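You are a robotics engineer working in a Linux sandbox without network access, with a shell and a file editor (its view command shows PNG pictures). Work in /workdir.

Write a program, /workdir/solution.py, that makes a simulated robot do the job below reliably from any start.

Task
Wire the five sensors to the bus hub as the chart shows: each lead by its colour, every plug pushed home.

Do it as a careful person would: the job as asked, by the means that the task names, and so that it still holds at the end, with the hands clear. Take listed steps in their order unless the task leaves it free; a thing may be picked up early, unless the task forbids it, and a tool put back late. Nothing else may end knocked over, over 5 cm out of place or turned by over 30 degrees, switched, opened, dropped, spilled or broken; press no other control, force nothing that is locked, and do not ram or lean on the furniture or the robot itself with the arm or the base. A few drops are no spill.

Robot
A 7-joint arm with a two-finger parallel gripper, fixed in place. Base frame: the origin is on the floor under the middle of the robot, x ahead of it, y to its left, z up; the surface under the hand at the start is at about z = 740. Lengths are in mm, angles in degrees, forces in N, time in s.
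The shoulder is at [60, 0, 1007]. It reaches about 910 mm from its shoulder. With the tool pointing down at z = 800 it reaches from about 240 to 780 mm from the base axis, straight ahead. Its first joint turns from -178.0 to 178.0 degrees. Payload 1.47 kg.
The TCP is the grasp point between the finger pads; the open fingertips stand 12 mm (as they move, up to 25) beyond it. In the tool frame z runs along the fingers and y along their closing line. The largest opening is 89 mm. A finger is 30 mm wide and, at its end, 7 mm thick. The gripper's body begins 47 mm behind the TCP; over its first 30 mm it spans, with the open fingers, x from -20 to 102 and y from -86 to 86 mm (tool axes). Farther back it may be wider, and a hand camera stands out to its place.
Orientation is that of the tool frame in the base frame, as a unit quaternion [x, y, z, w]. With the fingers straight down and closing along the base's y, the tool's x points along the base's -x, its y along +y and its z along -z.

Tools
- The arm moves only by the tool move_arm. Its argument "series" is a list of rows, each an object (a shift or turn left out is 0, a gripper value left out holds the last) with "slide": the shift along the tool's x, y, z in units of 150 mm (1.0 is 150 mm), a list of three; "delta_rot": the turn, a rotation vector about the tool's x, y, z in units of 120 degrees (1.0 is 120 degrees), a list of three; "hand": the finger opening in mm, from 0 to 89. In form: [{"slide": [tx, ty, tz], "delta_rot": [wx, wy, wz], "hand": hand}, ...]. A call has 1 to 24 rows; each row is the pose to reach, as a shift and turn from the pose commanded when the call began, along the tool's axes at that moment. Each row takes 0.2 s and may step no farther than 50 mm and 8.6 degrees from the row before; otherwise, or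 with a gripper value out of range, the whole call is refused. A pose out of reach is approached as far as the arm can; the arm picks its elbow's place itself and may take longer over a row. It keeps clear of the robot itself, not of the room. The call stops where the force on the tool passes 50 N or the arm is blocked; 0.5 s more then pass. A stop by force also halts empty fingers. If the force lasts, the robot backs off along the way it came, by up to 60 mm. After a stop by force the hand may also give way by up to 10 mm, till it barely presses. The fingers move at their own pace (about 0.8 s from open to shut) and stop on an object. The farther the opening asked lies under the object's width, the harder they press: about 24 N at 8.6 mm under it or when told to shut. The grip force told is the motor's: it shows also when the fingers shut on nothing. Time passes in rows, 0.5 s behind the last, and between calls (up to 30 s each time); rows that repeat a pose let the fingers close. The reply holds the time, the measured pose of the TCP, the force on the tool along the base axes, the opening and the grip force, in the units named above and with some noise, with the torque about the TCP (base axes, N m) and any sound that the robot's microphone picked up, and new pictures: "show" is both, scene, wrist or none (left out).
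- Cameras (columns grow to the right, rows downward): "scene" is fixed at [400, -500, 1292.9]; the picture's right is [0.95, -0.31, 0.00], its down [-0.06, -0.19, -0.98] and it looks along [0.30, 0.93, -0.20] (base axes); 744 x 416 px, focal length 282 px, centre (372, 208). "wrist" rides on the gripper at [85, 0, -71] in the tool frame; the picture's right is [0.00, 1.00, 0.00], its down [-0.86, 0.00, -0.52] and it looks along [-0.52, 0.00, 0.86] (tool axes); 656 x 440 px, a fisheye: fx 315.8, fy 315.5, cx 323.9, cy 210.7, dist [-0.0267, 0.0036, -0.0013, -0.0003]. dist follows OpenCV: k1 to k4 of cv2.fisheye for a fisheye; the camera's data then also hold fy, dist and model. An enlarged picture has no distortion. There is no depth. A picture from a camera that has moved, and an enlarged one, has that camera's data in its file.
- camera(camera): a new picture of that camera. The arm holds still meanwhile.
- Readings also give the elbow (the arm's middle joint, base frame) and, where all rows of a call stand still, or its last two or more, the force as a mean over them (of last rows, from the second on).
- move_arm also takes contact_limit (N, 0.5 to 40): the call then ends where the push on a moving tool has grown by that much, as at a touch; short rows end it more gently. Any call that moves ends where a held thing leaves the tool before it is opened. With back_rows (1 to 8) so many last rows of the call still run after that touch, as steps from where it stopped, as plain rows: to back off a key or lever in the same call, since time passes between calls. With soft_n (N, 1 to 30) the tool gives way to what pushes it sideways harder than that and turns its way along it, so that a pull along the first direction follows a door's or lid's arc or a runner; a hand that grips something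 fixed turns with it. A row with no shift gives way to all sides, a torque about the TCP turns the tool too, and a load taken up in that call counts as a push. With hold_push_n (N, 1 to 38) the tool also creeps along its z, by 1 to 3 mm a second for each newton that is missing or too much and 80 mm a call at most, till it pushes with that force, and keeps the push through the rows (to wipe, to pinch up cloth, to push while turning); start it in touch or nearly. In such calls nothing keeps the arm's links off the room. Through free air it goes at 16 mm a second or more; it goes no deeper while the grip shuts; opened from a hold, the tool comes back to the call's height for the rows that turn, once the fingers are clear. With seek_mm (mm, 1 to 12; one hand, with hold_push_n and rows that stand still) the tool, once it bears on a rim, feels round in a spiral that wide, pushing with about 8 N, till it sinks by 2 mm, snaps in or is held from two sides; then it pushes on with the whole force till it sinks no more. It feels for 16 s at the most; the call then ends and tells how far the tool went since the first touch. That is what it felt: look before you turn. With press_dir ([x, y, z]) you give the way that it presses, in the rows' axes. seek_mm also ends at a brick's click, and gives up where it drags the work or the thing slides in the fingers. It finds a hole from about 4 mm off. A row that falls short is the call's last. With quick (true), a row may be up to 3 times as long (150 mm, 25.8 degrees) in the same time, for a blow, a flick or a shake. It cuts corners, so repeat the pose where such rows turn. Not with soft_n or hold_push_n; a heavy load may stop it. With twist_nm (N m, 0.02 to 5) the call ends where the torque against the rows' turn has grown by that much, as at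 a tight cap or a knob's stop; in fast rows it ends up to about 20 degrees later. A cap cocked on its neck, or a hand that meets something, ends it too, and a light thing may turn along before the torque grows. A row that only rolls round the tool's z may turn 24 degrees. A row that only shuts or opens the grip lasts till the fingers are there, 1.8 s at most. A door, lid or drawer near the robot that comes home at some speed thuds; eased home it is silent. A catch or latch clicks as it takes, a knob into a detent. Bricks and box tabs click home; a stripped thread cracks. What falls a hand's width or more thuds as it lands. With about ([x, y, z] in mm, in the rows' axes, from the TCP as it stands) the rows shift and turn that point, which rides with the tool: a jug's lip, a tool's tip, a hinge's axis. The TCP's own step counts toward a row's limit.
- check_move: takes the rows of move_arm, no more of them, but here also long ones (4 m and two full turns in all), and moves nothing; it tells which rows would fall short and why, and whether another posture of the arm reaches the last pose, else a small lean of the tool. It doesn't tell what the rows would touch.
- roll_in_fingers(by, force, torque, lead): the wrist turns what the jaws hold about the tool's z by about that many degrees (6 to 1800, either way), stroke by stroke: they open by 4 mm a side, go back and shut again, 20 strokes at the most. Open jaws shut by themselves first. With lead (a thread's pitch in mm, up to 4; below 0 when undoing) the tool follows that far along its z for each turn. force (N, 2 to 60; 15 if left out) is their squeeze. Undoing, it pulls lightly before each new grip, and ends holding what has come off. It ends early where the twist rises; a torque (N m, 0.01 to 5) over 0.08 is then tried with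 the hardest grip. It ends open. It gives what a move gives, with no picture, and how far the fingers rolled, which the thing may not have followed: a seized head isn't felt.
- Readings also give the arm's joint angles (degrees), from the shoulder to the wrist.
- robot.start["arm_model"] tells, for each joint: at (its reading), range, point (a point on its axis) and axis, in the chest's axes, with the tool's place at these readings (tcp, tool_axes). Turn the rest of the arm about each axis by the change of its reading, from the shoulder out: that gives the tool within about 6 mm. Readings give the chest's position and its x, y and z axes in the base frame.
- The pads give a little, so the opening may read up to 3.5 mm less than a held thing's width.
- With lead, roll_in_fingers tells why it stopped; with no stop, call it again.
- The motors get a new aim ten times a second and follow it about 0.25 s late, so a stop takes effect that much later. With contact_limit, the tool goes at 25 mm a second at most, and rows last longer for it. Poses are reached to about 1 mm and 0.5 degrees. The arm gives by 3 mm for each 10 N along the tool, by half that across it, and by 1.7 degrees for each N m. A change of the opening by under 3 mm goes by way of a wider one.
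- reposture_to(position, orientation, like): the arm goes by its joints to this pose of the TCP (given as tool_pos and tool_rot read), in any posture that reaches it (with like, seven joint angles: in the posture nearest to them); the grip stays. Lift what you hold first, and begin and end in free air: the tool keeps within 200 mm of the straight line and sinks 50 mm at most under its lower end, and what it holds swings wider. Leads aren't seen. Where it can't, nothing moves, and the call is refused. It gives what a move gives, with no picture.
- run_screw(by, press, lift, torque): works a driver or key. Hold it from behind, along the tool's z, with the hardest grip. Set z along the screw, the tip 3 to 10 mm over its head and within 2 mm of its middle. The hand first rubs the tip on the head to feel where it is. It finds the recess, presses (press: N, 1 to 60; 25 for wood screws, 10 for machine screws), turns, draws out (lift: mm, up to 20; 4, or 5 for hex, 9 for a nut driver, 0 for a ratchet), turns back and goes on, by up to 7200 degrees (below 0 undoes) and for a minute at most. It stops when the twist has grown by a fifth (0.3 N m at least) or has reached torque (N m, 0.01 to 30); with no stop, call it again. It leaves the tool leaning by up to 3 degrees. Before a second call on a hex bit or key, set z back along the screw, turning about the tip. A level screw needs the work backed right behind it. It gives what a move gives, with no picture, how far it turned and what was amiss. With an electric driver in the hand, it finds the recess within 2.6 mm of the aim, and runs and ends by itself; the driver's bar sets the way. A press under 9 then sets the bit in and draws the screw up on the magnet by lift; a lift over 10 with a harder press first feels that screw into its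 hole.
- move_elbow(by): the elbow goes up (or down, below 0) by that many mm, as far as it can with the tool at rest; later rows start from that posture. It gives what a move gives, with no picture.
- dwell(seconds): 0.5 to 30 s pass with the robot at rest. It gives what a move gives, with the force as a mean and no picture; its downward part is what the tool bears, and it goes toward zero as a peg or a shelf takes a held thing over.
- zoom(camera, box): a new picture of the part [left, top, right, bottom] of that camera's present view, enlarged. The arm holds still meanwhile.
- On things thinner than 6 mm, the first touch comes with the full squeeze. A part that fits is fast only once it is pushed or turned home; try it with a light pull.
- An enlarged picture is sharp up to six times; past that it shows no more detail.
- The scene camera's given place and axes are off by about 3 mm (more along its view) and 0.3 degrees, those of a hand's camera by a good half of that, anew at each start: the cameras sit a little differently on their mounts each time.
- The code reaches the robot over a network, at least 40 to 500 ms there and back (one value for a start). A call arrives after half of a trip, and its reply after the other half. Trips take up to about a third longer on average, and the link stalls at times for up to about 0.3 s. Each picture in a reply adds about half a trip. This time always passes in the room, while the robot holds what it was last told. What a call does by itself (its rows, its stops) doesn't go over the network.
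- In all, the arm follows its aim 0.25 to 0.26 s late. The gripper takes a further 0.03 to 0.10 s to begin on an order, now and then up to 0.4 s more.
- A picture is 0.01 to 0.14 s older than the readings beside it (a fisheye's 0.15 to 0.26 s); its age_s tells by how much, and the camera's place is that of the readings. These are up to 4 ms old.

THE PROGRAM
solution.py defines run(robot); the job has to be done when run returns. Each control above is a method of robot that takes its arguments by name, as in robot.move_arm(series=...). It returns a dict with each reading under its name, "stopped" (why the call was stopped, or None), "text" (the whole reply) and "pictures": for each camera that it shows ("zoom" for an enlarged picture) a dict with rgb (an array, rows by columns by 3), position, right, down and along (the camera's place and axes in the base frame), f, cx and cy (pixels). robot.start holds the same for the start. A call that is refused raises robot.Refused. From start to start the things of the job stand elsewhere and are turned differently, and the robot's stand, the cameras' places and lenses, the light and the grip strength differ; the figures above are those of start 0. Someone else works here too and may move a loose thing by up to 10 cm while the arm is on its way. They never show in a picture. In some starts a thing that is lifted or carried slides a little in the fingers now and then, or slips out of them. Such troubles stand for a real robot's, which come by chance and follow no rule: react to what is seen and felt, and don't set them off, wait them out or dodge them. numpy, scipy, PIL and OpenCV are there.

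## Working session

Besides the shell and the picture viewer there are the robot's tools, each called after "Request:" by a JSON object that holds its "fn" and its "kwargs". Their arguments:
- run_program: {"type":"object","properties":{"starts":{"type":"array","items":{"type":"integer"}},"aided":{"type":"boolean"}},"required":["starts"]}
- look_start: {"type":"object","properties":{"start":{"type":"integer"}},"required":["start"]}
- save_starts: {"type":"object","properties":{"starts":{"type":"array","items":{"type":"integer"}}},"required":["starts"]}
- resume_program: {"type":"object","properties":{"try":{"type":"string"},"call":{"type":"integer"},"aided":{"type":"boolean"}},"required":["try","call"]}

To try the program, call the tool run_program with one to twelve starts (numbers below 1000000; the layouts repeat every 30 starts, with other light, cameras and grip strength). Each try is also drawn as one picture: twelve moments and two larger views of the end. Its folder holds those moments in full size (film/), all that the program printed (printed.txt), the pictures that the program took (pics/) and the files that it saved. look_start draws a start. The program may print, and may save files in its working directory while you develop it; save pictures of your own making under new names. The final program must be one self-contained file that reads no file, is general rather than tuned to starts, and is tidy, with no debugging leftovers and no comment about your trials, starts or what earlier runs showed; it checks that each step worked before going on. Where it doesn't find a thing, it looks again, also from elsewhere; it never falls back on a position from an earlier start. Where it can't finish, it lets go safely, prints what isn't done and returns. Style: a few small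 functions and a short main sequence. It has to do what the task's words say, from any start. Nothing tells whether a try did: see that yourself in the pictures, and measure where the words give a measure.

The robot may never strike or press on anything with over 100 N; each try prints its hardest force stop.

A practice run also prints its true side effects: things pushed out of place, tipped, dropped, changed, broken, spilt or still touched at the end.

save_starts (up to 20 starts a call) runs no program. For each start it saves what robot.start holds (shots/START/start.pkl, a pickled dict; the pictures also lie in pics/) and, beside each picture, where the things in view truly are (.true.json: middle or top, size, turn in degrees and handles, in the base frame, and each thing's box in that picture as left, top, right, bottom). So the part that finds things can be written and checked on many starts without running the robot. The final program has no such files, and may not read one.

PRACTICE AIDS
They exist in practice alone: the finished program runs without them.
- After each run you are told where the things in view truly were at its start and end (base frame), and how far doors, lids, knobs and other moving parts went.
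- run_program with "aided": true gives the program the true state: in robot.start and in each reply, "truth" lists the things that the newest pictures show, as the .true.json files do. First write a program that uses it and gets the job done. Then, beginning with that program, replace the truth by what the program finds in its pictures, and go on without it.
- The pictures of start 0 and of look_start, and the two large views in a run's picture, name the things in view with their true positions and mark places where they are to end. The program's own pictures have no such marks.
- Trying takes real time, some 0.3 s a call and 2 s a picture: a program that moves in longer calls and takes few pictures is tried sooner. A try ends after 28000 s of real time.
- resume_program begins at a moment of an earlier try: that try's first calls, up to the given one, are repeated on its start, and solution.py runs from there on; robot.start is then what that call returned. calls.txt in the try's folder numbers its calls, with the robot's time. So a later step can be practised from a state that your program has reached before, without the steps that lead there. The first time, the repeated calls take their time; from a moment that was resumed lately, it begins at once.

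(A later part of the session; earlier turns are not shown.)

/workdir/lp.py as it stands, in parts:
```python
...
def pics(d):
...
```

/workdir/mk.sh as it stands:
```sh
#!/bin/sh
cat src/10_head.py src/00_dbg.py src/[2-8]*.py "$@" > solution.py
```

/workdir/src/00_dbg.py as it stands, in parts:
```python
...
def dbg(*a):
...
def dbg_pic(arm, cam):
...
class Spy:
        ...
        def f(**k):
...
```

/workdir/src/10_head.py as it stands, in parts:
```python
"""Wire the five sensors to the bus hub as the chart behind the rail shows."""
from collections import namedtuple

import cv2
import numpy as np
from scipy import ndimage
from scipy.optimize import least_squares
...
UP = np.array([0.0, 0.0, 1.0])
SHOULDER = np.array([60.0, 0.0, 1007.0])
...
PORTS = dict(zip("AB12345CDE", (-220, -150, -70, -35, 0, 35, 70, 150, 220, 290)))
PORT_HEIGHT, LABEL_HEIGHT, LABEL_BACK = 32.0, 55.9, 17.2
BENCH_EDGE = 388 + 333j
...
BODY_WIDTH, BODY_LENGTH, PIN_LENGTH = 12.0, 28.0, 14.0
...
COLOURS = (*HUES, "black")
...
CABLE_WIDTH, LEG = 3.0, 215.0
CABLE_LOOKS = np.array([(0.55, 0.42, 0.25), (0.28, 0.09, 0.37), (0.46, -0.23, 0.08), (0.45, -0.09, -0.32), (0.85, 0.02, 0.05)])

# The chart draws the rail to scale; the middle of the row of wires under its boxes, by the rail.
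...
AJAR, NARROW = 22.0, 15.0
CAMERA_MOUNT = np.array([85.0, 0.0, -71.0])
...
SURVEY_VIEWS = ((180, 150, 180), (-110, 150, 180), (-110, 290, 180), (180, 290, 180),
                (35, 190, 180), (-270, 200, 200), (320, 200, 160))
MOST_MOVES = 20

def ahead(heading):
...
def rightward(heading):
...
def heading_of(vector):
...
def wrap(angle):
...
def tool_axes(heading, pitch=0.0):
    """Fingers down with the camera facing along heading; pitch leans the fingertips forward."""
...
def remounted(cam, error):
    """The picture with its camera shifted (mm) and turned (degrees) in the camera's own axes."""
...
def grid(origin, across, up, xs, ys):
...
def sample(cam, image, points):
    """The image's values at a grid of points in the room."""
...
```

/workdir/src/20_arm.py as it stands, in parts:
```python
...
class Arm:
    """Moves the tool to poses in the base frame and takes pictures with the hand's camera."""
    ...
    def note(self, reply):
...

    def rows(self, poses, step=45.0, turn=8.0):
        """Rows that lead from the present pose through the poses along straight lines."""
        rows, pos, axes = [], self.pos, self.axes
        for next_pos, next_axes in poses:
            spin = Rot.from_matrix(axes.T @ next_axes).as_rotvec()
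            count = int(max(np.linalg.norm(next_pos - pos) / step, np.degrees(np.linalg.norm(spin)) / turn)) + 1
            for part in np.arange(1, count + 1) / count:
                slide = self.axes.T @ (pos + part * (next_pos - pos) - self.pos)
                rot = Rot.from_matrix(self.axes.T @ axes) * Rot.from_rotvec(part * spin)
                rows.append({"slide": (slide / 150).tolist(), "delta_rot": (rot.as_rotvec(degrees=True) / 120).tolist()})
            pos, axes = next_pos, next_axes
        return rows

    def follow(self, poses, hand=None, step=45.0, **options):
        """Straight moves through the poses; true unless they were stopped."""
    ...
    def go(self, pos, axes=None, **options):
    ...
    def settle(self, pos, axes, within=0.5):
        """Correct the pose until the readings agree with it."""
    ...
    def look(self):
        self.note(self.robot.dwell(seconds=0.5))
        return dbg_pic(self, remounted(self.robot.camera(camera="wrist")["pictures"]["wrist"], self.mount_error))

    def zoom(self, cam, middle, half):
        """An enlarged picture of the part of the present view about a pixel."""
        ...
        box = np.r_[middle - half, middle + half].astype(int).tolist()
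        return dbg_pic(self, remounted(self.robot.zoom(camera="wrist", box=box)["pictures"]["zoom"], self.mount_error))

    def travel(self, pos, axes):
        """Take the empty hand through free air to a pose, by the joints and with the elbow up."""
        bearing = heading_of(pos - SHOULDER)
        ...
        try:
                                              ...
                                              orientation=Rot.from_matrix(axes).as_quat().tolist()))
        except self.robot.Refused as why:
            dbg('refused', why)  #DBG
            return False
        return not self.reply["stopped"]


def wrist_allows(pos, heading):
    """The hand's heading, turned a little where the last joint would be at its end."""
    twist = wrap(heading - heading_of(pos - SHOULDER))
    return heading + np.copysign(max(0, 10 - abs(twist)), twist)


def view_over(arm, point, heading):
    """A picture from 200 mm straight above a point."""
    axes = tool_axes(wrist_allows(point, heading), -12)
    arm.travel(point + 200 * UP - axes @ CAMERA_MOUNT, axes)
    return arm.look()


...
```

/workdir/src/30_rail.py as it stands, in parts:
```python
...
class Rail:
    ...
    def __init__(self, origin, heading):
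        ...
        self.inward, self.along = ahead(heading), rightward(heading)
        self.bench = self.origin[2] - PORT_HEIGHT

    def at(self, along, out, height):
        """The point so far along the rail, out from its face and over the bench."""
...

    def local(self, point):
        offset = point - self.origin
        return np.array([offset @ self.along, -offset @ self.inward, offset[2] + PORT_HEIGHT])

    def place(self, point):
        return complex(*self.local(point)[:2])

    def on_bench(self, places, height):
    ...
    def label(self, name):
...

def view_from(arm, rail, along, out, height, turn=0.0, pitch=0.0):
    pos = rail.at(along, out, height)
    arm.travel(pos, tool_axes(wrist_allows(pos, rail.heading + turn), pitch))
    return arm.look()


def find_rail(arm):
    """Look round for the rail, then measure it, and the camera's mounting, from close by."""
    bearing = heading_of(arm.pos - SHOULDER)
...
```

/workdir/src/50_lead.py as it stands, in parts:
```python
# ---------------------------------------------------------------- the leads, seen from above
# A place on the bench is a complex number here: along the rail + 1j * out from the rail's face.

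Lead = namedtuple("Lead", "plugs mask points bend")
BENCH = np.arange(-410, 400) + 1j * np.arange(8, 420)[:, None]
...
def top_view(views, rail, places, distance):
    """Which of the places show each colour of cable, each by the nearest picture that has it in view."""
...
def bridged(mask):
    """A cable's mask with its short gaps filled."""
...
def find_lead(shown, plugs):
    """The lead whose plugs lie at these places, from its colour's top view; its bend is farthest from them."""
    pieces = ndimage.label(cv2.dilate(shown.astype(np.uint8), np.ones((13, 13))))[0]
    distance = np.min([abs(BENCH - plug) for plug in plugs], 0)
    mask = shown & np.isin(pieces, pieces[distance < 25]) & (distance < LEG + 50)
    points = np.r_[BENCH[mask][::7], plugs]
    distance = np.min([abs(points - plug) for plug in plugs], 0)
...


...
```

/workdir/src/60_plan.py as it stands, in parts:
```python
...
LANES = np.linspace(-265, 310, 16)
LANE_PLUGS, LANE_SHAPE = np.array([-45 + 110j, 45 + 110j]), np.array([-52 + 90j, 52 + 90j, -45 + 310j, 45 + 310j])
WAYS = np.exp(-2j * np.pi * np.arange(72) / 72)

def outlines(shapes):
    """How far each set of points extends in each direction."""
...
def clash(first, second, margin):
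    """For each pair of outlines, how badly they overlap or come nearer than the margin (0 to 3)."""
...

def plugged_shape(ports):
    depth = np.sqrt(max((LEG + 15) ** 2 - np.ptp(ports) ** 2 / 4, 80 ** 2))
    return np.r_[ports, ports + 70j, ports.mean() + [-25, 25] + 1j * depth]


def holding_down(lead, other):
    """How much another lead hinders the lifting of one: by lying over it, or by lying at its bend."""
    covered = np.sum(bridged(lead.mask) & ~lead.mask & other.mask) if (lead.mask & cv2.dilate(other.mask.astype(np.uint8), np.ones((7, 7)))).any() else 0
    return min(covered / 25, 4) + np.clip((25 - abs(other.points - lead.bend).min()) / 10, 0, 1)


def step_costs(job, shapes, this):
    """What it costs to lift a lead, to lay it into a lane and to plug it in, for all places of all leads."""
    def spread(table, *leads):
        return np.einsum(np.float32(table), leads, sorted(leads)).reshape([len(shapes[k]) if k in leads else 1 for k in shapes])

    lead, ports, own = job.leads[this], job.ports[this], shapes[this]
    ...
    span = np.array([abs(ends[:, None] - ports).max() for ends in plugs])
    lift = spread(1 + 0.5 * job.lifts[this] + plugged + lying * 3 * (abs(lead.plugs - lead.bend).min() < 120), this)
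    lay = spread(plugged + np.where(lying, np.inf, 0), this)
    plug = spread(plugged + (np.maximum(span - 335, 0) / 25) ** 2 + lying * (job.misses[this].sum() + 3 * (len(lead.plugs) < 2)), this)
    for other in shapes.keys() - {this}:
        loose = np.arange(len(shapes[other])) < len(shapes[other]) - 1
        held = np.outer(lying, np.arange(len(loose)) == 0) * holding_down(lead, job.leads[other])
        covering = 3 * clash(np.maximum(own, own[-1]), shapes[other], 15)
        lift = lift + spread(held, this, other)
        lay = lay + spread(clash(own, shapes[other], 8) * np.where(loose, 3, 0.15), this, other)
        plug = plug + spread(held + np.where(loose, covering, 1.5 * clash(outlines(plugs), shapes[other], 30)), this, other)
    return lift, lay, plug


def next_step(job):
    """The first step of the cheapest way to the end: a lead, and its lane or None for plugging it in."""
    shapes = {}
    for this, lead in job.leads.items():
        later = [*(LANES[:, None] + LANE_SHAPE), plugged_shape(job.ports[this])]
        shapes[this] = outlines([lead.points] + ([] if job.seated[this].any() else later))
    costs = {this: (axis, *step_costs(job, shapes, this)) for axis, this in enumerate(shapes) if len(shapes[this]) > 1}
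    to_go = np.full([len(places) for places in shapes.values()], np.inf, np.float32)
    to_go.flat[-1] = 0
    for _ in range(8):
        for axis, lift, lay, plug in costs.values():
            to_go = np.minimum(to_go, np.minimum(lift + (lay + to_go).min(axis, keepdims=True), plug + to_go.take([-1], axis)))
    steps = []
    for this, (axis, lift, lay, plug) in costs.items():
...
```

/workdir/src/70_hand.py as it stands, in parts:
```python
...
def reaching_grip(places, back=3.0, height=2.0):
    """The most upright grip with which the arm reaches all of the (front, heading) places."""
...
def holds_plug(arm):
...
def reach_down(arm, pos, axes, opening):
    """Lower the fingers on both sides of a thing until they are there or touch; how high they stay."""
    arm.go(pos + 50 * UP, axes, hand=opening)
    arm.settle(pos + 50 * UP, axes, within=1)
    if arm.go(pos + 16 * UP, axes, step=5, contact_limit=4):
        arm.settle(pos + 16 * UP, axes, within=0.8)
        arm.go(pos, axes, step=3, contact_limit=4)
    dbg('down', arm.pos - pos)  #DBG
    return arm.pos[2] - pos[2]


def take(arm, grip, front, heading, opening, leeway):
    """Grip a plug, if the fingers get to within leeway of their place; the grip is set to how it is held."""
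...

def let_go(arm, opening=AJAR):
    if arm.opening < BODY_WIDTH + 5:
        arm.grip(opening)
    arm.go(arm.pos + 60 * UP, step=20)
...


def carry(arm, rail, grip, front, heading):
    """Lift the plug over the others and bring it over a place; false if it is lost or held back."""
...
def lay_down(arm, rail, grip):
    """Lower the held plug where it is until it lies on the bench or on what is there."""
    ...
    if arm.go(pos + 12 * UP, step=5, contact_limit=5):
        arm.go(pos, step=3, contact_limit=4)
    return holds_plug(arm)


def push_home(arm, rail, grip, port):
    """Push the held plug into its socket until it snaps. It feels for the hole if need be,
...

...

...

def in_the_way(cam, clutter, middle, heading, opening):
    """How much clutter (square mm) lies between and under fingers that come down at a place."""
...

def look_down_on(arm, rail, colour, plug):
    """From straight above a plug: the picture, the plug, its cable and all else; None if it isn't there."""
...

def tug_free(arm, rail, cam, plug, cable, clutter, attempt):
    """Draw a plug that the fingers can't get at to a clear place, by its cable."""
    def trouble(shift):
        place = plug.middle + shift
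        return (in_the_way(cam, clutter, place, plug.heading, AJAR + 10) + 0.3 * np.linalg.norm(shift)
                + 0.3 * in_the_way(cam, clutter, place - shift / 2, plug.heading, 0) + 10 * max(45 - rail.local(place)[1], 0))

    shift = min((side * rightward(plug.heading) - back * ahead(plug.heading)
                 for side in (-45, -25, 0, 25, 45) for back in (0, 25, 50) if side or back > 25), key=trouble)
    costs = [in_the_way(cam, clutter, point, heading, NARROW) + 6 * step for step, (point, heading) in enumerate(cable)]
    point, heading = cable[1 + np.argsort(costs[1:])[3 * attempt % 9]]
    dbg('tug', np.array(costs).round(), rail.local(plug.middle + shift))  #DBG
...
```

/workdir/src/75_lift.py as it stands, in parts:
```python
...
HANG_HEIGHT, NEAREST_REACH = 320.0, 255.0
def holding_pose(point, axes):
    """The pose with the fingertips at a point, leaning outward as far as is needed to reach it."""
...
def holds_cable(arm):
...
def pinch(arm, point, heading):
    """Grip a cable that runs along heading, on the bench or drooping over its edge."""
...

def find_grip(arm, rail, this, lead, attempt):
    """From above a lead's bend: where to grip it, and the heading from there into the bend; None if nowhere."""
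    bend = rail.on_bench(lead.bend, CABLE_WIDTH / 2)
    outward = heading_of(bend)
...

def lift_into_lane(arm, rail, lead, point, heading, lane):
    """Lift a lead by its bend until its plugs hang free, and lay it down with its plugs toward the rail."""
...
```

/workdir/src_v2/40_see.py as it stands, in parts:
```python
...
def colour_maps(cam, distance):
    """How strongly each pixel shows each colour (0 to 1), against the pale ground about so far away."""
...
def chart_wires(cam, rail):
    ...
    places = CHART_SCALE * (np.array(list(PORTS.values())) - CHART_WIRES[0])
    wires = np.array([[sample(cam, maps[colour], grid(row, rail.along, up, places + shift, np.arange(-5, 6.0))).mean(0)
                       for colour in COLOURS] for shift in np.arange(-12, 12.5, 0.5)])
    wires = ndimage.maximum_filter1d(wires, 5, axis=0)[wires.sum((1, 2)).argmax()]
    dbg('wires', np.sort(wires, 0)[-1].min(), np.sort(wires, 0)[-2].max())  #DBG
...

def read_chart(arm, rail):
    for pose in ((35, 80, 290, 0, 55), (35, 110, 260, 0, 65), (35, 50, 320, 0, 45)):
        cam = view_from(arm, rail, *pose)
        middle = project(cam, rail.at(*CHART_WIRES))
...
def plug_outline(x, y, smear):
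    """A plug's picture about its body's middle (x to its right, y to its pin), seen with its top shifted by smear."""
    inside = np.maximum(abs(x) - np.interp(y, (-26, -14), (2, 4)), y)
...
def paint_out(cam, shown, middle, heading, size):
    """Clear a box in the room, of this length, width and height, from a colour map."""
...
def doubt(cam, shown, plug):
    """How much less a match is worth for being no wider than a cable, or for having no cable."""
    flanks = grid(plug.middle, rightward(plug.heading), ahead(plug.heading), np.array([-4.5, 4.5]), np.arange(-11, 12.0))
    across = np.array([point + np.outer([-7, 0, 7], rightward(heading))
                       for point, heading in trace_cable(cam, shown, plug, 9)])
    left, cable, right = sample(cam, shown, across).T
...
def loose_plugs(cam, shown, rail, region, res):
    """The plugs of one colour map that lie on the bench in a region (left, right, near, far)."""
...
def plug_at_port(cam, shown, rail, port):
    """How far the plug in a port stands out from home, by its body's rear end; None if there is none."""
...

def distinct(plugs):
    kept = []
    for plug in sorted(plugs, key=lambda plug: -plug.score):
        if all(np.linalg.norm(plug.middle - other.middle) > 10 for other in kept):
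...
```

```bash
cd /workdir; ls runs | tail -20; ls runs/019_start156; cat runs/019_start156/printed.txt | tail; cat > t_end.py <<'E'
import pickle,sys,numpy as np
def load(d):
    out=[]
    with open(d+'/pics.pkl','rb') as f:
        while True:
            try: out.append(pickle.load(f))
            except EOFError: break
    return out
p=load('runs/019_start156')
t=p[-1]['truth']
print(type(t)); 
import json
print(json.dumps(t)[:3000])
E
python t_end.py
```

```text
017_start132
017_start133
017_start137
017_start143
017_start148
017_start149
018_start152
018_start158
019_start153
019_start155
019_start156
019_start157
019_start161
019_start162
019_start163
019_start167
019_start171
019_start173
019_start178
019_start179
calls.txt
film
film.png
log.txt
pics
pics.pkl
printed.txt
solution.py
All ten plugs are home.
<class 'list'>
[{"name": "red lead", "centre": [273.0, 509.0, 754.0], "corners": [[205.0, 459.0, 742.0], [233.0, 436.0, 742.0], [368.0, 552.0, 772.0], [312.0, 609.0, 772.0]], "top_z": 772.0}, {"name": "red plug", "centre": [331.0, 628.0, 772.0], "size": [12.0, 12.0, 42.0], "yaw": -45.0, "tilt": 90, "foot_top_z": [766.0, 778.0]}, {"name": "red plug", "centre": [387.0, 571.0, 772.0], "size": [12.0, 12.0, 42.0], "yaw": -45.0, "tilt": 90, "foot_top_z": [766.0, 778.0]}, {"name": "yellow lead", "centre": [429.0, 379.0, 754.0], "corners": [[368.0, 463.0, 757.0], [471.0, 317.0, 749.0], [573.0, 347.0, 772.0], [393.0, 527.0, 772.0]], "top_z": 772.0}, {"name": "yellow plug", "centre": [412.0, 547.0, 772.0], "size": [12.0, 12.0, 42.0], "yaw": -45.0, "tilt": 90, "foot_top_z": [766.0, 778.0]}, {"name": "yellow plug", "centre": [592.0, 366.0, 772.0], "size": [12.0, 12.0, 42.0], "yaw": -45.0, "tilt": 90, "foot_top_z": [766.0, 778.0]}, {"name": "green lead", "centre": [279.0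, 517.0, 757.0], "corners": [[216.0, 493.0, 747.0], [263.0, 452.0, 747.0], [418.0, 503.0, 772.0], [262.0, 658.0, 772.0]], "top_z": 772.0}, {"name": "green plug", "centre": [281.0, 677.0, 772.0], "size": [12.0, 12.0, 42.0], "yaw": -45.0, "tilt": 90, "foot_top_z": [766.0, 778.0]}, {"name": "green plug", "centre": [437.0, 522.0, 772.0], "size": [12.0, 12.0, 42.0], "yaw": -45.0, "tilt": 90, "foot_top_z": [766.0, 778.0]}, {"name": "blue lead", "centre": [474.0, 330.0, 757.0], "corners": [[412.0, 392.0, 759.0], [519.0, 270.0, 752.0], [623.0, 298.0, 773.0], [443.0, 478.0, 772.0]], "top_z": 773.0}, {"name": "blue plug", "centre": [462.0, 497.0, 772.0], "size": [12.0, 12.0, 42.0], "yaw": -45.0, "tilt": 90, "foot_top_z": [766.0, 778.0]}, {"name": "blue plug", "centre": [642.0, 317.0, 772.0], "size": [12.0, 12.0, 42.0], "yaw": -45.0, "tilt": 89, "foot_top_z": [766.0, 779.0]}, {"name": "black lead", "centre": [424.0, 358.0, 754.0], "corners": [[350.0, 321.0, 742.0], [384.0, 290.0, 742.0], [524.0, 397.0, 772.0], [467.0, 453.0, 772.0]], "top_z": 772.0}, {"name": "black plug", "centre": [486.0, 472.0, 772.0], "size": [12.0, 12.0, 42.0], "yaw": -45.0, "tilt": 91, "foot_top_z": [766.0, 778.0]}, {"name": "black plug", "centre": [543.0, 416.0, 772.0], "size": [12.0, 12.0, 42.0], "yaw": -45.0, "tilt": 90, "foot_top_z": [766.0, 778.0]}, {"name": "brown stock carton", "centre": [891.0, 276.0, 760.0], "size": [84.0, 58.0, 40.0], "yaw": -42.0, "tilt": 0, "foot_top_z": [740.0, 780.0]}]
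```

```bash
cd /workdir; awk '/^612 =====/,/^739 /' runs/019_start162/log.txt | cut -c1-250 | head -70; cat lp.py | head -30
```

```text
612 ===== yellow 0 14j
      . 614.5 [290.7, 442.6, 859.3] F [-0.1, 0.5, 0.3] o 22.0 q [66, 10, -7, 125, 18, 40, -73] 
      . 615.5 [290.8, 442.6, 859.7] F [-0.0, 0.2, 0.0] o 22.0 q [66, 10, -7, 125, 18, 40, -73] 
616 pic 54 fisheye
616 trouble 9.08 22.0 3 score 0.9800000190734863 at [-63.72, 147.9] 71.98
      . 617.0 [258.9, 496.3, 817.7] F [0.2, 0.0, 0.4] o 22.0 q [73, 22, -6, 116, 9, 40, -57] 
      . 618.0 [260.7, 497.1, 819.3] F [-0.2, 0.9, 0.1] o 22.0 q [73, 22, -6, 115, 9, 40, -57] 
      . 620.2 [260.8, 496.2, 785.0] F [0.3, -0.5, 0.9] o 22.0 q [71, 26, -5, 116, 11, 35, -58] 
      . 621.2 [260.7, 496.4, 785.1] F [0.5, 0.2, 0.2] o 22.0 q [72, 26, -5, 116, 10, 36, -58] 
      . 623.2 [260.0, 497.4, 768.2] F [0.8, -0.6, -0.1] o 22.0 q [72, 28, -4, 116, 10, 33, -58] 
623 down [-0.31, 0.59, -0.39]
      . 624.6 [260.1, 497.4, 768.2] F [-0.0, -0.1, -0.2] o 12.3 q [72, 28, -4, 116, 10, 33, -58] 
625 shut 12.3
      . 627.8 [259.5, 497.9, 829.5] F [0.4, 0.7, -1.0] o 12.3 q [72, 21, -5, 115, 8, 41, -56] 
      . 632.7 [346.1, 551.0, 830.9] F [-0.1, 0.6, 0.4] o 12.3 q [81, 36, -22, 94, 15, 48, 9] 
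      . 633.7 [346.2, 549.2, 829.9] F [-1.0, 0.0, -0.1] o 12.3 q [81, 36, -22, 94, 15, 48, 9] 
      . 634.7 [347.0, 550.1, 830.7] F [-1.1, 0.4, 0.3] o 12.3 q [81, 36, -22, 94, 15, 48, 9] 
      . 635.6 [345.2, 549.9, 829.4] F [-0.8, -0.9, 0.5] o 12.3 q [81, 36, -22, 95, 14, 47, 9] 
      . 636.6 [346.0, 550.9, 830.6] F [0.0, -0.9, -0.3] o 12.3 q [81, 36, -22, 94, 15, 48, 9] 
      . 639.0 [346.8, 549.6, 794.8] F [-0.4, -0.7, 0.0] o 12.3 q [80, 39, -20, 95, 16, 44, 8] 
      . 640.2 [350.7, 555.1, 792.8] F [-0.3, -0.3, -0.9] o 12.3 q [79, 41, -20, 93, 16, 45, 8] 
      . 641.4 [355.7, 558.8, 794.5] F [-1.4, -0.8, 1.0] o 12.3 q [79, 41, -20, 92, 16, 45, 8] 
      . 643.2 [363.8, 568.6, 794.3] F [-2.6, -2.4, -0.2] o 12.3 q [77, 44, -19, 86, 16, 48, 8] 
643 stage1 [-0.58, 6.39, 0.1]
      . 644.8 [366.4, 571.5, 794.5] F [-1.7, -2.3, 0.7] o 12.3 q [76, 45, -19, 85, 16, 49, 8] ['stopped in row 5: the force on the tool changed by as much as was asked; the commanded pose now lies on the ro']
      . 661.8 [367.9, 571.3, 794.2] F [-5.6, -5.8, -0.1] o 12.3 q [73, 44, -16, 85, 16, 48, 6] ['the tool went since the first touch: [1.3, -0.4, 0.2]']
662 seek
      . 662.8 [367.8, 571.2, 794.1] F [-8.6, -5.5, -0.4] o 12.3 q [73, 44, -16, 86, 16, 48, 7] 
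663 pushed [-34.59, 1.73, 31.9] 
      . 664.6 [367.9, 571.2, 794.1] F [-0.4, -0.1, -0.1] o 16.1 q [73, 44, -16, 86, 16, 48, 7] 
      . 665.6 [370.4, 571.8, 795.6] F [-3.0, -1.4, -1.4] o 16.6 q [75, 44, -18, 86, 14, 47, 9] 
      . 667.2 [368.7, 573.4, 795.6] F [-4.3, -0.4, -0.9] o 12.6 q [76, 44, -17, 86, 14, 47, 9] 
      . 668.6 [368.7, 573.6, 795.8] F [-2.4, -0.9, -0.5] o 12.6 q [75, 44, -17, 85, 14, 48, 9] ['stopped in row 4: the force on the tool changed by as much as was asked; the commanded pose now lies on the ro']
      . 685.5 [368.0, 574.5, 796.3] F [-5.1, -6.0, 1.1] o 12.6 q [76, 46, -17, 82, 10, 52, 12] ['the tool went since the first touch: [-0.7, 1.0, 0.3]']
686 seek
      . 686.5 [368.0, 574.4, 796.3] F [-2.5, 1.7, -6.9] o 12.6 q [76, 46, -17, 82, 10, 51, 12] 
686 pushed [-36.84, -0.68, 34.1] 
      . 688.1 [368.1, 574.0, 795.9] F [-0.1, -1.3, -1.2] o 16.1 q [76, 46, -17, 82, 10, 51, 12] 
      . 689.1 [369.8, 572.7, 797.6] F [-4.2, -4.5, -2.7] o 16.1 q [74, 44, -16, 85, 12, 48, 11] 
      . 690.3 [368.6, 573.9, 797.7] F [-4.8, -3.4, -0.9] o 12.0 q [74, 44, -16, 85, 12, 48, 10] 
      . 691.7 [368.5, 573.9, 798.0] F [-1.4, -2.8, -0.3] o 12.0 q [74, 44, -16, 84, 12, 49, 11] ['stopped in row 4: the force on the tool changed by as much as was asked; the commanded pose now lies on the ro']
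      . 708.7 [368.3, 574.6, 798.4] F [-5.2, -6.2, 0.8] o 12.0 q [74, 45, -15, 82, 9, 52, 13] ['the tool went since the first touch: [-0.3, 0.6, 0.2]']
709 seek
      . 709.7 [368.2, 574.6, 798.4] F [-2.2, -1.8, -4.1] o 12.0 q [74, 45, -15, 82, 9, 51, 13] 
710 pushed [-36.68, -0.96, 36.2] 
      . 711.9 [348.4, 554.0, 803.6] F [-0.4, -0.2, 0.3] o 12.0 q [76, 39, -16, 92, 8, 47, 14] 
      . 713.7 [347.9, 553.9, 830.3] F [-0.1, -0.9, 0.1] o 12.0 q [77, 37, -16, 91, 7, 50, 14] 
      . 718.6 [260.4, 496.9, 830.5] F [-0.4, -0.6, 0.2] o 12.0 q [64, 20, 3, 115, 4, 41, -53] 
      . 721.6 [259.4, 497.5, 779.8] F [0.7, -0.2, 0.4] o 12.0 q [66, 26, 1, 116, 6, 34, -54] 
      . 723.0 [259.8, 497.2, 773.8] F [0.3, 0.7, -0.4] o 12.0 q [66, 27, 2, 116, 6, 34, -54] ['stopped in row 4: the force on the tool changed by as much as was asked; the commanded pose now lies on the ro']
      . 724.2 [260.2, 497.8, 774.3] F [-0.1, 0.3, 0.3] o 22.1 q [66, 27, 2, 116, 6, 34, -54] 
      . 725.8 [259.5, 496.9, 834.0] F [-0.8, 0.7, -0.3] o 22.1 q [65, 20, 2, 115, 5, 42, -53] 
      . 727.5 [429.0, 328.0, 1000.7] F [-0.2, 0.1, 0.1] o 22.1 q [43, 0, -1, 113, 1, 62, -4] 
      . 728.6 [428.7, 328.2, 1000.4] F [0.2, -0.1, 0.3] o 22.1 q [43, 0, -1, 113, 0, 62, -3] 
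729 pic 55 fisheye
      . 731.4 [224.6, 533.1, 1001.3] F [0.5, 0.1, -0.3] o 22.1 q [72, 12, 2, 97, -3, 66, 30] 
      . 732.5 [224.6, 533.1, 1001.1] F [0.2, 0.0, 0.1] o 22.1 q [72, 12, 2, 97, -3, 66, 30] 
732 pic 56 fisheye
      . 735.0 [124.9, 434.4, 1001.4] F [0.6, -0.3, -0.6] o 22.1 q [76, -10, 7, 123, -2, 63, 38] 
      . 736.0 [125.0, 434.4, 1001.3] F [-0.3, 0.2, -0.1] o 22.1 q [76, -10, 7, 123, -2, 63, 38] 
736 pic 57 fisheye
      . 738.1 [329.7, 229.5, 1001.0] F [0.8, -1.2, -0.4] o 22.1 q [40, -28, 0, 139, 1, 64, -5] 
      . 739.2 [329.9, 229.8, 1001.0] F [-0.1, -0.0, -0.1] o 22.1 q [40, -28, 0, 139, 0, 64, -5] 
739 pic 58 fisheye
import pickle,cv2,numpy as np,sys,glob
def pics(d):
    out=[]
    with open(d+'/pics.pkl','rb') as f:
        while True:
            try: p=pickle.load(f)
            except EOFError: break
            p['rgb']=cv2.imdecode(np.frombuffer(p.pop('png'),np.uint8),1); p['n']=len(out); out.append(p)
    return out
def tag(p):
    im=p['rgb'][:,:,::-1].copy(); cv2.putText(im,f"{p['n']} t{p['t']:.0f}",(4,im.shape[0]-8),0,0.8,(0,255,255),2); return im
if __name__=='__main__':
    from mont import mont
    ims=[]
    for a in sys.argv[3:]:
        d,ns=a.split(':'); P=pics(glob.glob('runs/'+d.replace('_','_start'))[0])
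        ims+=[tag(P[int(n)]) for n in ns.split(',')]
    mont(ims,int(sys.argv[1]),'v/a.png',float(sys.argv[2]))
```

```bash
cd /workdir; cp -r src src_v3; python - <<'E'
import re
def sub(path, old, new, count=1):
    s=open(path).read(); assert s.count(old)>=1, (path, old); open(path,'w').write(s.replace(old,new,count))

H='src/10_head.py'
sub(H,'"""Wire the five sensors to the bus hub as the chart behind the rail shows."""\n',
'''"""Wire the five sensors to the bus hub as the chart behind the rail shows.

The hand's camera finds the rail, reads the chart and looks the bench over. Leads that lie in each
other's way are lifted apart by their bends; then each plug is gripped and pushed in until it snaps.
"""
''')
sub(H,'''CABLE_LOOKS = np.array([(0.55, 0.42, 0.25), (0.28, 0.09, 0.37), (0.46, -0.23, 0.08), (0.45, -0.09, -0.32), (0.85, 0.02, 0.05)])''',
'''CABLE_LOOKS = np.array([(0.55, 0.42, 0.25), (0.28, 0.09, 0.37), (0.46, -0.23, 0.08),
                        (0.45, -0.09, -0.32), (0.85, 0.02, 0.05)])''')
sub(H,'MOST_MOVES = 20','MOST_MOVES, MOST_MISSES, MOST_LIFTS = 40, 4, 6')

A='src/20_arm.py'
sub(A,'def rows(self, poses, step=45.0, turn=8.0):','def rows(self, poses, step):')
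sub(A,'''            count = int(max(np.linalg.norm(next_pos - pos) / step, np.degrees(np.linalg.norm(spin)) / turn)) + 1
''','''            count = int(max(np.linalg.norm(next_pos - pos) / step, np.degrees(np.linalg.norm(spin)) / 8)) + 1
''')
sub(A,'''                rot = Rot.from_matrix(self.axes.T @ axes) * Rot.from_rotvec(part * spin)
                rows.append({"slide": (slide / 150).tolist(), "delta_rot": (rot.as_rotvec(degrees=True) / 120).tolist()})
''','''                turn = (Rot.from_matrix(self.axes.T @ axes) * Rot.from_rotvec(part * spin)).as_rotvec(degrees=True)
                rows.append({"slide": (slide / 150).tolist(), "delta_rot": (turn / 120).tolist()})
''')
sub(A,'return dbg_pic(self, remounted(self.robot.camera(camera="wrist")["pictures"]["wrist"], self.mount_error))',
 'return remounted(self.robot.camera(camera="wrist")["pictures"]["wrist"], self.mount_error)')
sub(A,'return dbg_pic(self, remounted(self.robot.zoom(camera="wrist", box=box)["pictures"]["zoom"], self.mount_error))',
 'return remounted(self.robot.zoom(camera="wrist", box=box)["pictures"]["zoom"], self.mount_error)')
sub(A,'''        except self.robot.Refused as why:
            dbg('refused', why)  #DBG
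''','''        except self.robot.Refused:
            dbg('refused')  #DBG
''')
sub(A,'"""Take the empty hand through free air to a pose, by the joints and with the elbow up."""',
 '"""Take the empty hand through free air to a pose, by the joints and with the elbow up; true if it is there."""')
sub(A,'''

def wrist_allows''','''
Arm.look = (lambda f: lambda s: dbg_pic(s, f(s)))(Arm.look); Arm.zoom = (lambda f: lambda s, *a: dbg_pic(s, f(s, *a)))(Arm.zoom)  #DBG

def wrist_allows''')
sub(A,'''    """A picture from 200 mm straight above a point."""
    axes = tool_axes(wrist_allows(point, heading), -12)
    arm.travel(point + 200 * UP - axes @ CAMERA_MOUNT, axes)
    return arm.look()
''','''    """A picture from 200 mm straight above a point, with the hand turned another way if need be."""
    for turn in (0, 45, -45):
        axes = tool_axes(wrist_allows(point, heading + turn), -12)
        if arm.travel(point + 200 * UP - axes @ CAMERA_MOUNT, axes):
            break
    return arm.look()
''')

R='src/30_rail.py'
sub(R,'''def view_from(arm, rail, along, out, height, turn=0.0, pitch=0.0):
    pos = rail.at(along, out, height)
    arm.travel(pos, tool_axes(wrist_allows(pos, rail.heading + turn), pitch))
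    return arm.look()
''','''def view_from(arm, rail, along, out, height, turn=0.0, pitch=0.0):
    """A picture with the tool at a place before the rail, or a little nearer to the robot if need be."""
    for nearer in (0, 40):
        pos = rail.at(along, out + nearer, height)
        if arm.travel(pos, tool_axes(wrist_allows(pos, rail.heading + turn), pitch)):
            break
    return arm.look()
''')
sub(R,'''    def local(self, point):
''','''    def local(self, point):
        """A point as (along, out, height)."""
''')
sub(R,'''    def place(self, point):
''','''    def place(self, point):
        """A point's place on the bench, as the complex number along + 1j * out."""
''')
sub(R,'''        self.bench = self.origin[2] - PORT_HEIGHT
''','')

S='src/40_see.py'
sub(S,'''    wires = np.array([[sample(cam, maps[colour], grid(row, rail.along, up, places + shift, np.arange(-5, 6.0))).mean(0)
                       for colour in COLOURS] for shift in np.arange(-12, 12.5, 0.5)])
''','''    strips = [grid(row, rail.along, up, places + shift, np.arange(-5, 6.0)) for shift in np.arange(-12, 12.5, 0.5)]
    wires = np.array([[sample(cam, maps[colour], strip).mean(0) for colour in COLOURS] for strip in strips])
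''')
sub(S,'''def read_chart(arm, rail):
''','''def read_chart(arm, rail):
    """Read the chart, from other places as long as it is unclear."""
''')
sub(S,'''"""A plug's picture about its body's middle (x to its right, y to its pin), seen with its top shifted by smear."""''',
 '''"""A plug's picture about its body's middle (x to its right, y to its pin), with its top shifted by smear."""''')
sub(S,'''    flanks = grid(plug.middle, rightward(plug.heading), ahead(plug.heading), np.array([-4.5, 4.5]), np.arange(-11, 12.0))
''','''    flanks = grid(plug.middle, rightward(plug.heading), ahead(plug.heading),
                  np.array([-4.5, 4.5]), np.arange(-11, 12.0))
''')
sub(S,'''def distinct(plugs):
''','''def distinct(plugs):
    """The plugs, best match first, each only once."""
''')

L='src/50_lead.py'
sub(L,'''# A place on the bench is a complex number here: along the rail + 1j * out from the rail's face.
''','')
sub(L,'''    """The lead whose plugs lie at these places, from its colour's top view; its bend is farthest from them."""
    pieces = ndimage.label(cv2.dilate(shown.astype(np.uint8), np.ones((13, 13))))[0]
''','''    """The lead whose plugs lie at these places, from its colour's top view; its bend is farthest from them.
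    With no plug in sight, the longest piece of cable is taken, from where it is nearest to the rail."""
    pieces = ndimage.label(cv2.dilate(shown.astype(np.uint8), np.ones((13, 13))))[0]
    plugs = plugs or [BENCH[pieces == np.bincount(pieces[shown]).argmax()][0]]
''')

P='src/60_plan.py'
sub(P,'''LANE_PLUGS, LANE_SHAPE = np.array([-45 + 110j, 45 + 110j]), np.array([-52 + 90j, 52 + 90j, -45 + 310j, 45 + 310j])
''','''LANE_PLUGS = np.array([-45 + 110j, 45 + 110j])
LANE_SHAPE = np.array([-52 + 90j, 52 + 90j, -45 + 310j, 45 + 310j])
''')
sub(P,'''def plugged_shape(ports):
''','''def plugged_shape(ports):
    """The corners of what a lead covers when it is plugged in at these places."""
''')
sub(P,'''    covered = np.sum(bridged(lead.mask) & ~lead.mask & other.mask) if (lead.mask & cv2.dilate(other.mask.astype(np.uint8), np.ones((7, 7)))).any() else 0
''','''    touching = (lead.mask & ndimage.maximum_filter(other.mask, 7)).any()
    covered = np.sum(bridged(lead.mask) & ~lead.mask & other.mask) if touching else 0
''')
sub(P,'''        return np.einsum(np.float32(table), leads, sorted(leads)).reshape([len(shapes[k]) if k in leads else 1 for k in shapes])
''','''        sizes = [len(shapes[k]) if k in leads else 1 for k in shapes]
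        return np.einsum(np.float32(table), leads, sorted(leads)).reshape(sizes)
''')
sub(P,'''    lift = spread(1 + 0.5 * job.lifts[this] + plugged + lying * 3 * (abs(lead.plugs - lead.bend).min() < 120), this)
    lay = spread(plugged + np.where(lying, np.inf, 0), this)
    plug = spread(plugged + (np.maximum(span - 335, 0) / 25) ** 2 + lying * (job.misses[this].sum() + 3 * (len(lead.plugs) < 2)), this)
''','''    curled = abs(lead.plugs - lead.bend).min() < 120
    awkward = job.misses[this].sum() + 10 * (len(lead.plugs) < 2)
    lift = spread(plugged + 1 + 0.5 * job.lifts[this] + lying * 3 * curled, this)
    lay = spread(plugged + np.where(lying, np.inf, 0), this)
    plug = spread(plugged + (np.maximum(span - 335, 0) / 25) ** 2 + lying * awkward, this)
''')
sub(P,'''        covering = 3 * clash(np.maximum(own, own[-1]), shapes[other], 15)
''','''        covering = 3 * clash(np.maximum(own, own[-1]), shapes[other], 15)
        covered = 1.5 * clash(outlines(plugs), shapes[other], 30)
''')
sub(P,'np.where(loose, covering, 1.5 * clash(outlines(plugs), shapes[other], 30))','np.where(loose, covering, covered)')
sub(P,'''def next_step(job):
    """The first step of the cheapest way to the end: a lead, and its lane or None for plugging it in."""
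''','''def cheapest_step(job):
    """The first step of the cheapest way to plug in the leads that are loose at both ends."""
''')
sub(P,'''    costs = {this: (axis, *step_costs(job, shapes, this)) for axis, this in enumerate(shapes) if len(shapes[this]) > 1}
''','''    costs = {this: (axis, *step_costs(job, shapes, this))
             for axis, this in enumerate(shapes) if not job.seated[this].any()}
''')
sub(P,'''            to_go = np.minimum(to_go, np.minimum(lift + (lay + to_go).min(axis, keepdims=True), plug + to_go.take([-1], axis)))
''','''            by_lane = lift + (lay + to_go).min(axis, keepdims=True)
            to_go = np.minimum(to_go, np.minimum(by_lane, plug + to_go.take([-1], axis)))
''')
open(P,'a').write('''

def next_step(job):
    """A lead, and the lane to lift it into or None to plug it in; None if nothing more can be done.
    A lead that is in at one end comes first, and is lifted if its other plug can't be seen or got in."""
    for lead, end in np.argwhere(~job.seated & job.seated[:, ::-1]):
        if (lead, end) in job.loose and job.misses[lead, end] < MOST_MISSES:
            return lead, None
        if job.lifts[lead] < MOST_LIFTS:
            return lead, job.ports[lead].mean()
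    return None if job.seated[list(job.leads)].any(1).all() else cheapest_step(job)
''')

D='src/70_hand.py'
sub(D,'''    arm.go(pos + 50 * UP, axes, hand=opening)
    arm.settle(pos + 50 * UP, axes, within=1)
    if arm.go(pos + 16 * UP, axes, step=5, contact_limit=4):
        arm.settle(pos + 16 * UP, axes, within=0.8)
        arm.go(pos, axes, step=3, contact_limit=4)
''','''    if arm.go(pos + 50 * UP, axes, hand=opening):
        arm.settle(pos + 50 * UP, axes, within=1)
        if arm.go(pos + 16 * UP, axes, step=5, contact_limit=4):
            arm.settle(pos + 16 * UP, axes, within=0.8)
            arm.go(pos, axes, step=3, contact_limit=4)
''')
sub(D,'''        return False
    arm.grip(0)
    miss =''','''        return False
    arm.grip(0)
    arm.heard = ""
    miss =''')
sub(D,'''def let_go(arm, opening=AJAR):
''','''def let_go(arm, opening=AJAR):
    """Open the fingers no wider than needed and raise them."""
''')
sub(D,'''        arm.go(pos, step=3, contact_limit=4)
    return holds_plug(arm)
''','''        arm.go(pos, step=3, contact_limit=4)
''')
s=open(D).read()
a=s.index('def push_home'); b=s.index('def in_the_way')
s=s[:a]+'''def stands_out(arm, rail, grip):
    """How far the held plug is from home."""
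    return rail.local(grip.front(arm))[1]


def push_home(arm, rail, grip):
    """Push the held plug into the socket before it, feeling for the hole if need be; true if it snaps in."""
    if holds_plug(arm) and stands_out(arm, rail, grip) < PIN_LENGTH - 4.5:
        arm.go(arm.pos + (stands_out(arm, rail, grip) + 10) * rail.inward, step=3, contact_limit=16)
    if holds_plug(arm) and "snap" not in arm.heard:
        arm.note(arm.robot.move_arm(series=[{}] * 3, hold_push_n=18, seek_mm=5,
                                    press_dir=(arm.axes.T @ rail.inward).tolist()))
        dbg('seek')  #DBG
    arm.go(arm.pos + 0.15 * (arm.force @ rail.inward) * rail.inward)
    dbg('pushed', rail.local(grip.front(arm)), arm.heard)  #DBG
    return "snap" in arm.heard


def plug_in(arm, rail, grip, port):
    """Lower the held plug before its port and push it home. One that jams aslant may settle
    in the socket and is gripped anew; if it still doesn't snap in, it is drawn out again."""
    def pose(gap):
        return grip.pose(rail.port(port) - gap * rail.inward, rail.heading)

    for gap, step in ((PIN_LENGTH + 18, 5), (PIN_LENGTH + 11, 5), (PIN_LENGTH + 5, 5), (5, 3)):
        free = arm.go(*pose(gap), step=step, contact_limit=6)
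        if not free and gap < PIN_LENGTH + 18:
            break
    dbg('stage1', rail.local(grip.front(arm)) - [PORTS[port], 0, PORT_HEIGHT])  #DBG
    for attempt in range(3):
        if attempt:
            arm.grip(BODY_WIDTH + 4)
            arm.go(*pose(stands_out(arm, rail, grip)))
            arm.grip(0)
        if push_home(arm, rail, grip):
            return True
        if not holds_plug(arm) or stands_out(arm, rail, grip) > PIN_LENGTH - 5:
            break
    if holds_plug(arm):
        arm.go(arm.pos - 32 * rail.inward, step=5)
    return False


'''+s[b:]
open(D,'w').write(s)
sub(D,'''        return (in_the_way(cam, clutter, place, plug.heading, AJAR + 10) + 0.3 * np.linalg.norm(shift)
                + 0.3 * in_the_way(cam, clutter, place - shift / 2, plug.heading, 0) + 10 * max(45 - rail.local(place)[1], 0))
''','''        there = in_the_way(cam, clutter, place, plug.heading, AJAR + 10) + 10 * max(45 - rail.local(place)[1], 0)
        return there + 0.3 * (np.linalg.norm(shift) + in_the_way(cam, clutter, place - shift / 2, plug.heading, 0))
''')
sub(D,'''    costs = [in_the_way(cam, clutter, point, heading, NARROW) + 6 * step for step, (point, heading) in enumerate(cable)]
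''','''    costs = [in_the_way(cam, clutter, *spot, NARROW) + 6 * step for step, spot in enumerate(cable)]
''')
# tug_free belongs with the cable handling
s=open(D).read(); a=s.index('\n\ndef tug_free'); tug=s[a:]; open(D,'w').write(s[:a])
C='src/75_lift.py'
s=open(C).read(); a=s.index('\n\ndef find_grip'); s=s[:a]+tug+s[a:]
a=s.index('def lift_into_lane')
s=s[:a]+'''def lift_into_lane(arm, rail, lead, point, heading, lane, size):
    """Lift a lead by its bend until its plugs hang free, and lay it down with its plugs toward the rail.
    A size under 1 makes the whole swing smaller."""
    def spare_turn(side):
        twist = (heading + side - heading_of(point - SHOULDER)) % 360
        swing = wrap(heading_of(over - SHOULDER) - heading_of(point - SHOULDER))
        return min(180 - abs(twist - 180), 180 - abs(twist + wrap(rail.heading - heading) - swing - 180), 30)

    over = rail.at(lane, 130, size * HANG_HEIGHT)
    way = rail.on_bench(lead.plugs.mean(), CABLE_WIDTH / 2) - point
    rise = [point + part * way + size * height * UP
            for part, height in ((0, 30), (0.15, 140), (0.55, 230), (0.6, HANG_HEIGHT))]
    arc = [rail.at(lane, 65 + size * 250 * np.sin(angle), 8 + size * 240 * np.cos(angle))
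           for angle in np.radians(range(0, 91, 15))]
    side = max((90, -90), key=spare_turn)
    first, last = tool_axes(heading + side), tool_axes(rail.heading + side)
    done = arm.travel(*holding_pose(point + 110 * UP, first)) and pinch(arm, point, heading + side)
    if done:
        done = (arm.follow([holding_pose(place, first) for place in rise], contact_limit=7) and holds_cable(arm)
                and arm.go(*holding_pose(over, last), contact_limit=7) and holds_cable(arm))
        dbg('carried', done)  #DBG
        if done:
            arm.follow([holding_pose(place, last) for place in arc], contact_limit=7)
        elif holds_cable(arm):
            arm.go(*holding_pose(point + 10 * UP, first), contact_limit=7)
    let_go(arm, NARROW)
    return done
'''
open(C,'w').write(s)
E
cat > src/80_job.py <<'E'

# ---------------------------------------------------------------- the job

class Job:
    """What is known of the five leads, and of the ten plugs by (lead, end)."""

    def __init__(self, rail, chart):
        self.rail, self.chart = rail, np.array(chart)
        self.ports = np.vectorize(PORTS.get)(self.chart)
        self.seated = np.zeros(self.chart.shape, bool)
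        self.misses = np.zeros(self.chart.shape, int)
        self.lifts = np.zeros(len(COLOURS), int)
        self.failed_lifts = np.zeros(len(COLOURS), int)
        self.loose, self.leads = {}, {}

    def undone(self):
        return [f"{COLOURS[lead]} to {self.chart[lead, end]}" for lead, end in np.argwhere(~self.seated)]


def find_plugs(arm, job, leads, least_views):
    """Find the loose plugs of some leads, from further places as long as one is missing or doubtful."""
    def enough(lead, score):
        return sum(plug.score > score for plug in found[lead]) >= np.sum(~job.seated[lead])

    rail, views, found = job.rail, [], {lead: [] for lead in leads}
    for along, out, turn in SURVEY_VIEWS:
        cam = view_from(arm, rail, along, out, 260, turn, -5)
        views.append(cam)
        maps = colour_maps(cam, 330)
        region = max(along - 280, -400), min(along + 280, 440), max(out - 150, 8), BENCH_EDGE.imag
        for lead in leads:
            shown = maps[COLOURS[lead]]
            for port in job.chart[lead, job.seated[lead]]:
                paint_out(cam, shown, rail.port(port) - BODY_LENGTH / 2 * rail.inward, rail.heading, (44, 15, 15))
            if not enough(lead, 0.85):
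                found[lead] = distinct(found[lead] + loose_plugs(cam, shown, rail, region, 1.0))
        if len(views) >= least_views and all(enough(lead, 0.8) for lead in leads):
            break
    job.loose = {}
    for lead, plugs in found.items():
        ends = np.flatnonzero(~job.seated[lead])
        plugs = sorted(plugs[:len(ends)], key=lambda plug: plug.middle @ rail.along)
        job.loose.update({(lead, end): plug for end, plug in zip(ends, plugs)})
    dbg('SEEN', len(views), ' '.join(f"{COLOURS[l][:3]}({rail.local(p.middle)[0]:.0f},{rail.local(p.middle)[1]:.0f},{wrap(p.heading - rail.heading):.0f}|{p.score:.2f})" for (l, e), p in job.loose.items()))  #DBG
    return views


def survey(arm, job):
    """Find how all the leads lie. A plug that isn't on the bench is looked for in its lead's ports."""
    views = find_plugs(arm, job, range(len(COLOURS)), 4)
    missing = {lead for lead, end in np.argwhere(~job.seated) if (lead, end) not in job.loose}
    if check_ports(arm, job, [(lead, end) for lead, end in np.argwhere(~job.seated) if lead in missing]):
        views = find_plugs(arm, job, range(len(COLOURS)), 4)
    job.leads = {}
    for lead, shown in enumerate(top_view(views, job.rail, BENCH, 330)):
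        plugs = [job.rail.place(plug.middle) for key, plug in job.loose.items() if key[0] == lead]
        plugs += list(job.ports[lead, job.seated[lead]] + 1j * BODY_LENGTH)
        if plugs or shown.any():
            job.leads[lead] = find_lead(shown, plugs)


def connect(arm, job, lead, end):
    """Take a loose plug to its port; if it doesn't go in, it is laid back."""
    rail, port = job.rail, job.chart[lead, end]
    dbg('=====', COLOURS[lead], end, 14j)  #DBG
    sight = look_down_on(arm, rail, COLOURS[lead], job.loose[lead, end])
    if sight is None:
        dbg('not there')  #DBG
        return
    cam, plug, _, clutter = sight
    trouble, opening, back = clearest_grip(cam, clutter, plug)
    dbg('trouble', trouble, opening, back, 'score', plug.score, 'at', rail.local(plug.middle)[:2], wrap(plug.heading - rail.heading))  #DBG
    if trouble > 30 and job.misses[lead, end] % 2:
        tug_free(arm, rail, *sight, job.misses[lead, end] // 2)
        return
    source = plug.middle + BODY_LENGTH / 2 * ahead(plug.heading), plug.heading
    target = rail.port(port) - (PIN_LENGTH + 18) * rail.inward, rail.heading
    height = 2.0 if trouble < 40 else 4.5
    grip = reaching_grip([source, target], back, height)
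    if take(arm, grip, *source, opening, 8 - height):
        job.seated[lead, end] = carry(arm, rail, grip, *target) and plug_in(arm, rail, grip, port)
        if not job.seated[lead, end] and holds_plug(arm):
            carry(arm, rail, grip, *source)
            lay_down(arm, rail, grip)
    let_go(arm, max(opening, NARROW + 4))


def plug_in_lead(arm, job, lead):
    """Both plugs of a lead, first the one on the side to which the lead has to go."""
    ends = np.flatnonzero(~job.seated[lead])
    rightmost_first = job.ports[lead].mean() > job.leads[lead].plugs.real.mean()
    for count, end in enumerate(ends[::-1] if rightmost_first else ends):
        if count:
            find_plugs(arm, job, [lead], 1)
        if (lead, end) in job.loose:
            connect(arm, job, lead, end)
        if not job.seated[lead, end]:
            job.misses[lead, end] += 1
            break


def move_lead(arm, job, lead, lane):
    """Lift a lead into a lane; less high if it is plugged in at one end."""
    dbg('=====', COLOURS[lead], 0, complex(lane, 315))  #DBG
    spot = find_grip(arm, job.rail, lead, job.leads[lead], job.failed_lifts[lead])
    size = 0.6 if job.seated[lead].any() else 1.0
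    job.lifts[lead] += 1
    if spot and lift_into_lane(arm, job.rail, job.leads[lead], *spot, lane, size):
        job.misses[lead], job.failed_lifts[lead] = 0, 0
    else:
        job.failed_lifts[lead] += 1


def check_port(arm, job, lead, end):
    """Whether a port has its plug, home. One that stands out, or is in doubt, is gripped and pushed."""
    def seen_gap():
        cam = view_from(arm, rail, PORTS[port], 95, 135, 180, -10)
        return plug_at_port(cam, colour_maps(cam, 190)[COLOURS[lead]], rail, port)

    rail, port = job.rail, job.chart[lead, end]
    gap = seen_gap()
    if gap is None and not job.seated[lead, end]:
        return False
    if gap is not None and gap < 1.5 and job.seated[lead, end]:
        return True
    front = rail.port(port) - (gap or 0) * rail.inward
    grip = reaching_grip([(front, rail.heading)], 6)
    held = take(arm, grip, front, rail.heading, AJAR, 4)
    snapped = held and push_home(arm, rail, grip)
    let_go(arm)
    return snapped or held and (seen_gap() or 0) < 3


def check_ports(arm, job, keys):
    """Correct what is known of these ports; true if any was not as thought."""
    before = job.seated.copy()
    for key in keys:
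        job.seated[key] = check_port(arm, job, *key)
    return (job.seated != before).any()


def wire_up(arm, job):
    """Look, and do the next step, until all plugs have snapped in and are then seen to be home."""
    for _ in range(MOST_MOVES):
        survey(arm, job)
        step = next_step(job)
        if step is None:
            break
        lead, lane = step
        if lane is None:
            plug_in_lead(arm, job, lead)
        else:
            move_lead(arm, job, lead, lane)
        if job.seated.all() and not check_ports(arm, job, np.ndindex(job.seated.shape)):
            break


def run(robot):
    robot = Spy(robot)  #DBG
    arm = Arm(robot)
    rail = find_rail(arm)
    arm.dbg_rail = rail and (rail.origin, rail.heading)  #DBG
    chart = rail and read_chart(arm, rail)
    if not chart:
        print("Not done: no lead is plugged in, as the", "chart can't be read." if rail else "rail isn't found.")
        return
    job = Job(rail, chart)
    arm.grip(AJAR)
    wire_up(arm, job)
    arm.go(arm.pos + 80 * UP)
    print("Not done: " + ", ".join(job.undone()) if job.undone() else "All ten plugs are home.")
E
python - <<'E'
p='/workdir/src/70_hand.py'
s=open(p).read()
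a=s.index('def look_down_on')
s=s[:a]+'''def clearest_grip(cam, clutter, plug):
    """The least trouble from clutter with which a plug can be gripped, with that opening and setback."""
    return min((in_the_way(cam, clutter, plug.middle - (1 + back) * ahead(plug.heading), plug.heading, opening)
                + 2 * back + AJAR - opening, opening, back) for opening in (AJAR, NARROW + 2) for back in (3, 7, 11))


'''+s[a:]
open(p,'w').write(s)
E
cat > mkfinal.sh <<'E'
#!/bin/sh
cat src/10_head.py src/[2-8]*.py | grep -v '#DBG' > ${1:-solution.py}
E
chmod +x mkfinal.sh; ./mkfinal.sh final.py; wc -l final.py; awk 'length>118{print FILENAME": "FNR": "length}' final.py; python -m pyflakes final.py; python -m pycodestyle --max-line-length=120 final.py | head; grep -n "dbg\|DBG\|\.bench" final.py
```

```text
1064 final.py
final.py: 186: 119
python3.13: No module named pyflakes
python3.13: No module named pycodestyle
```

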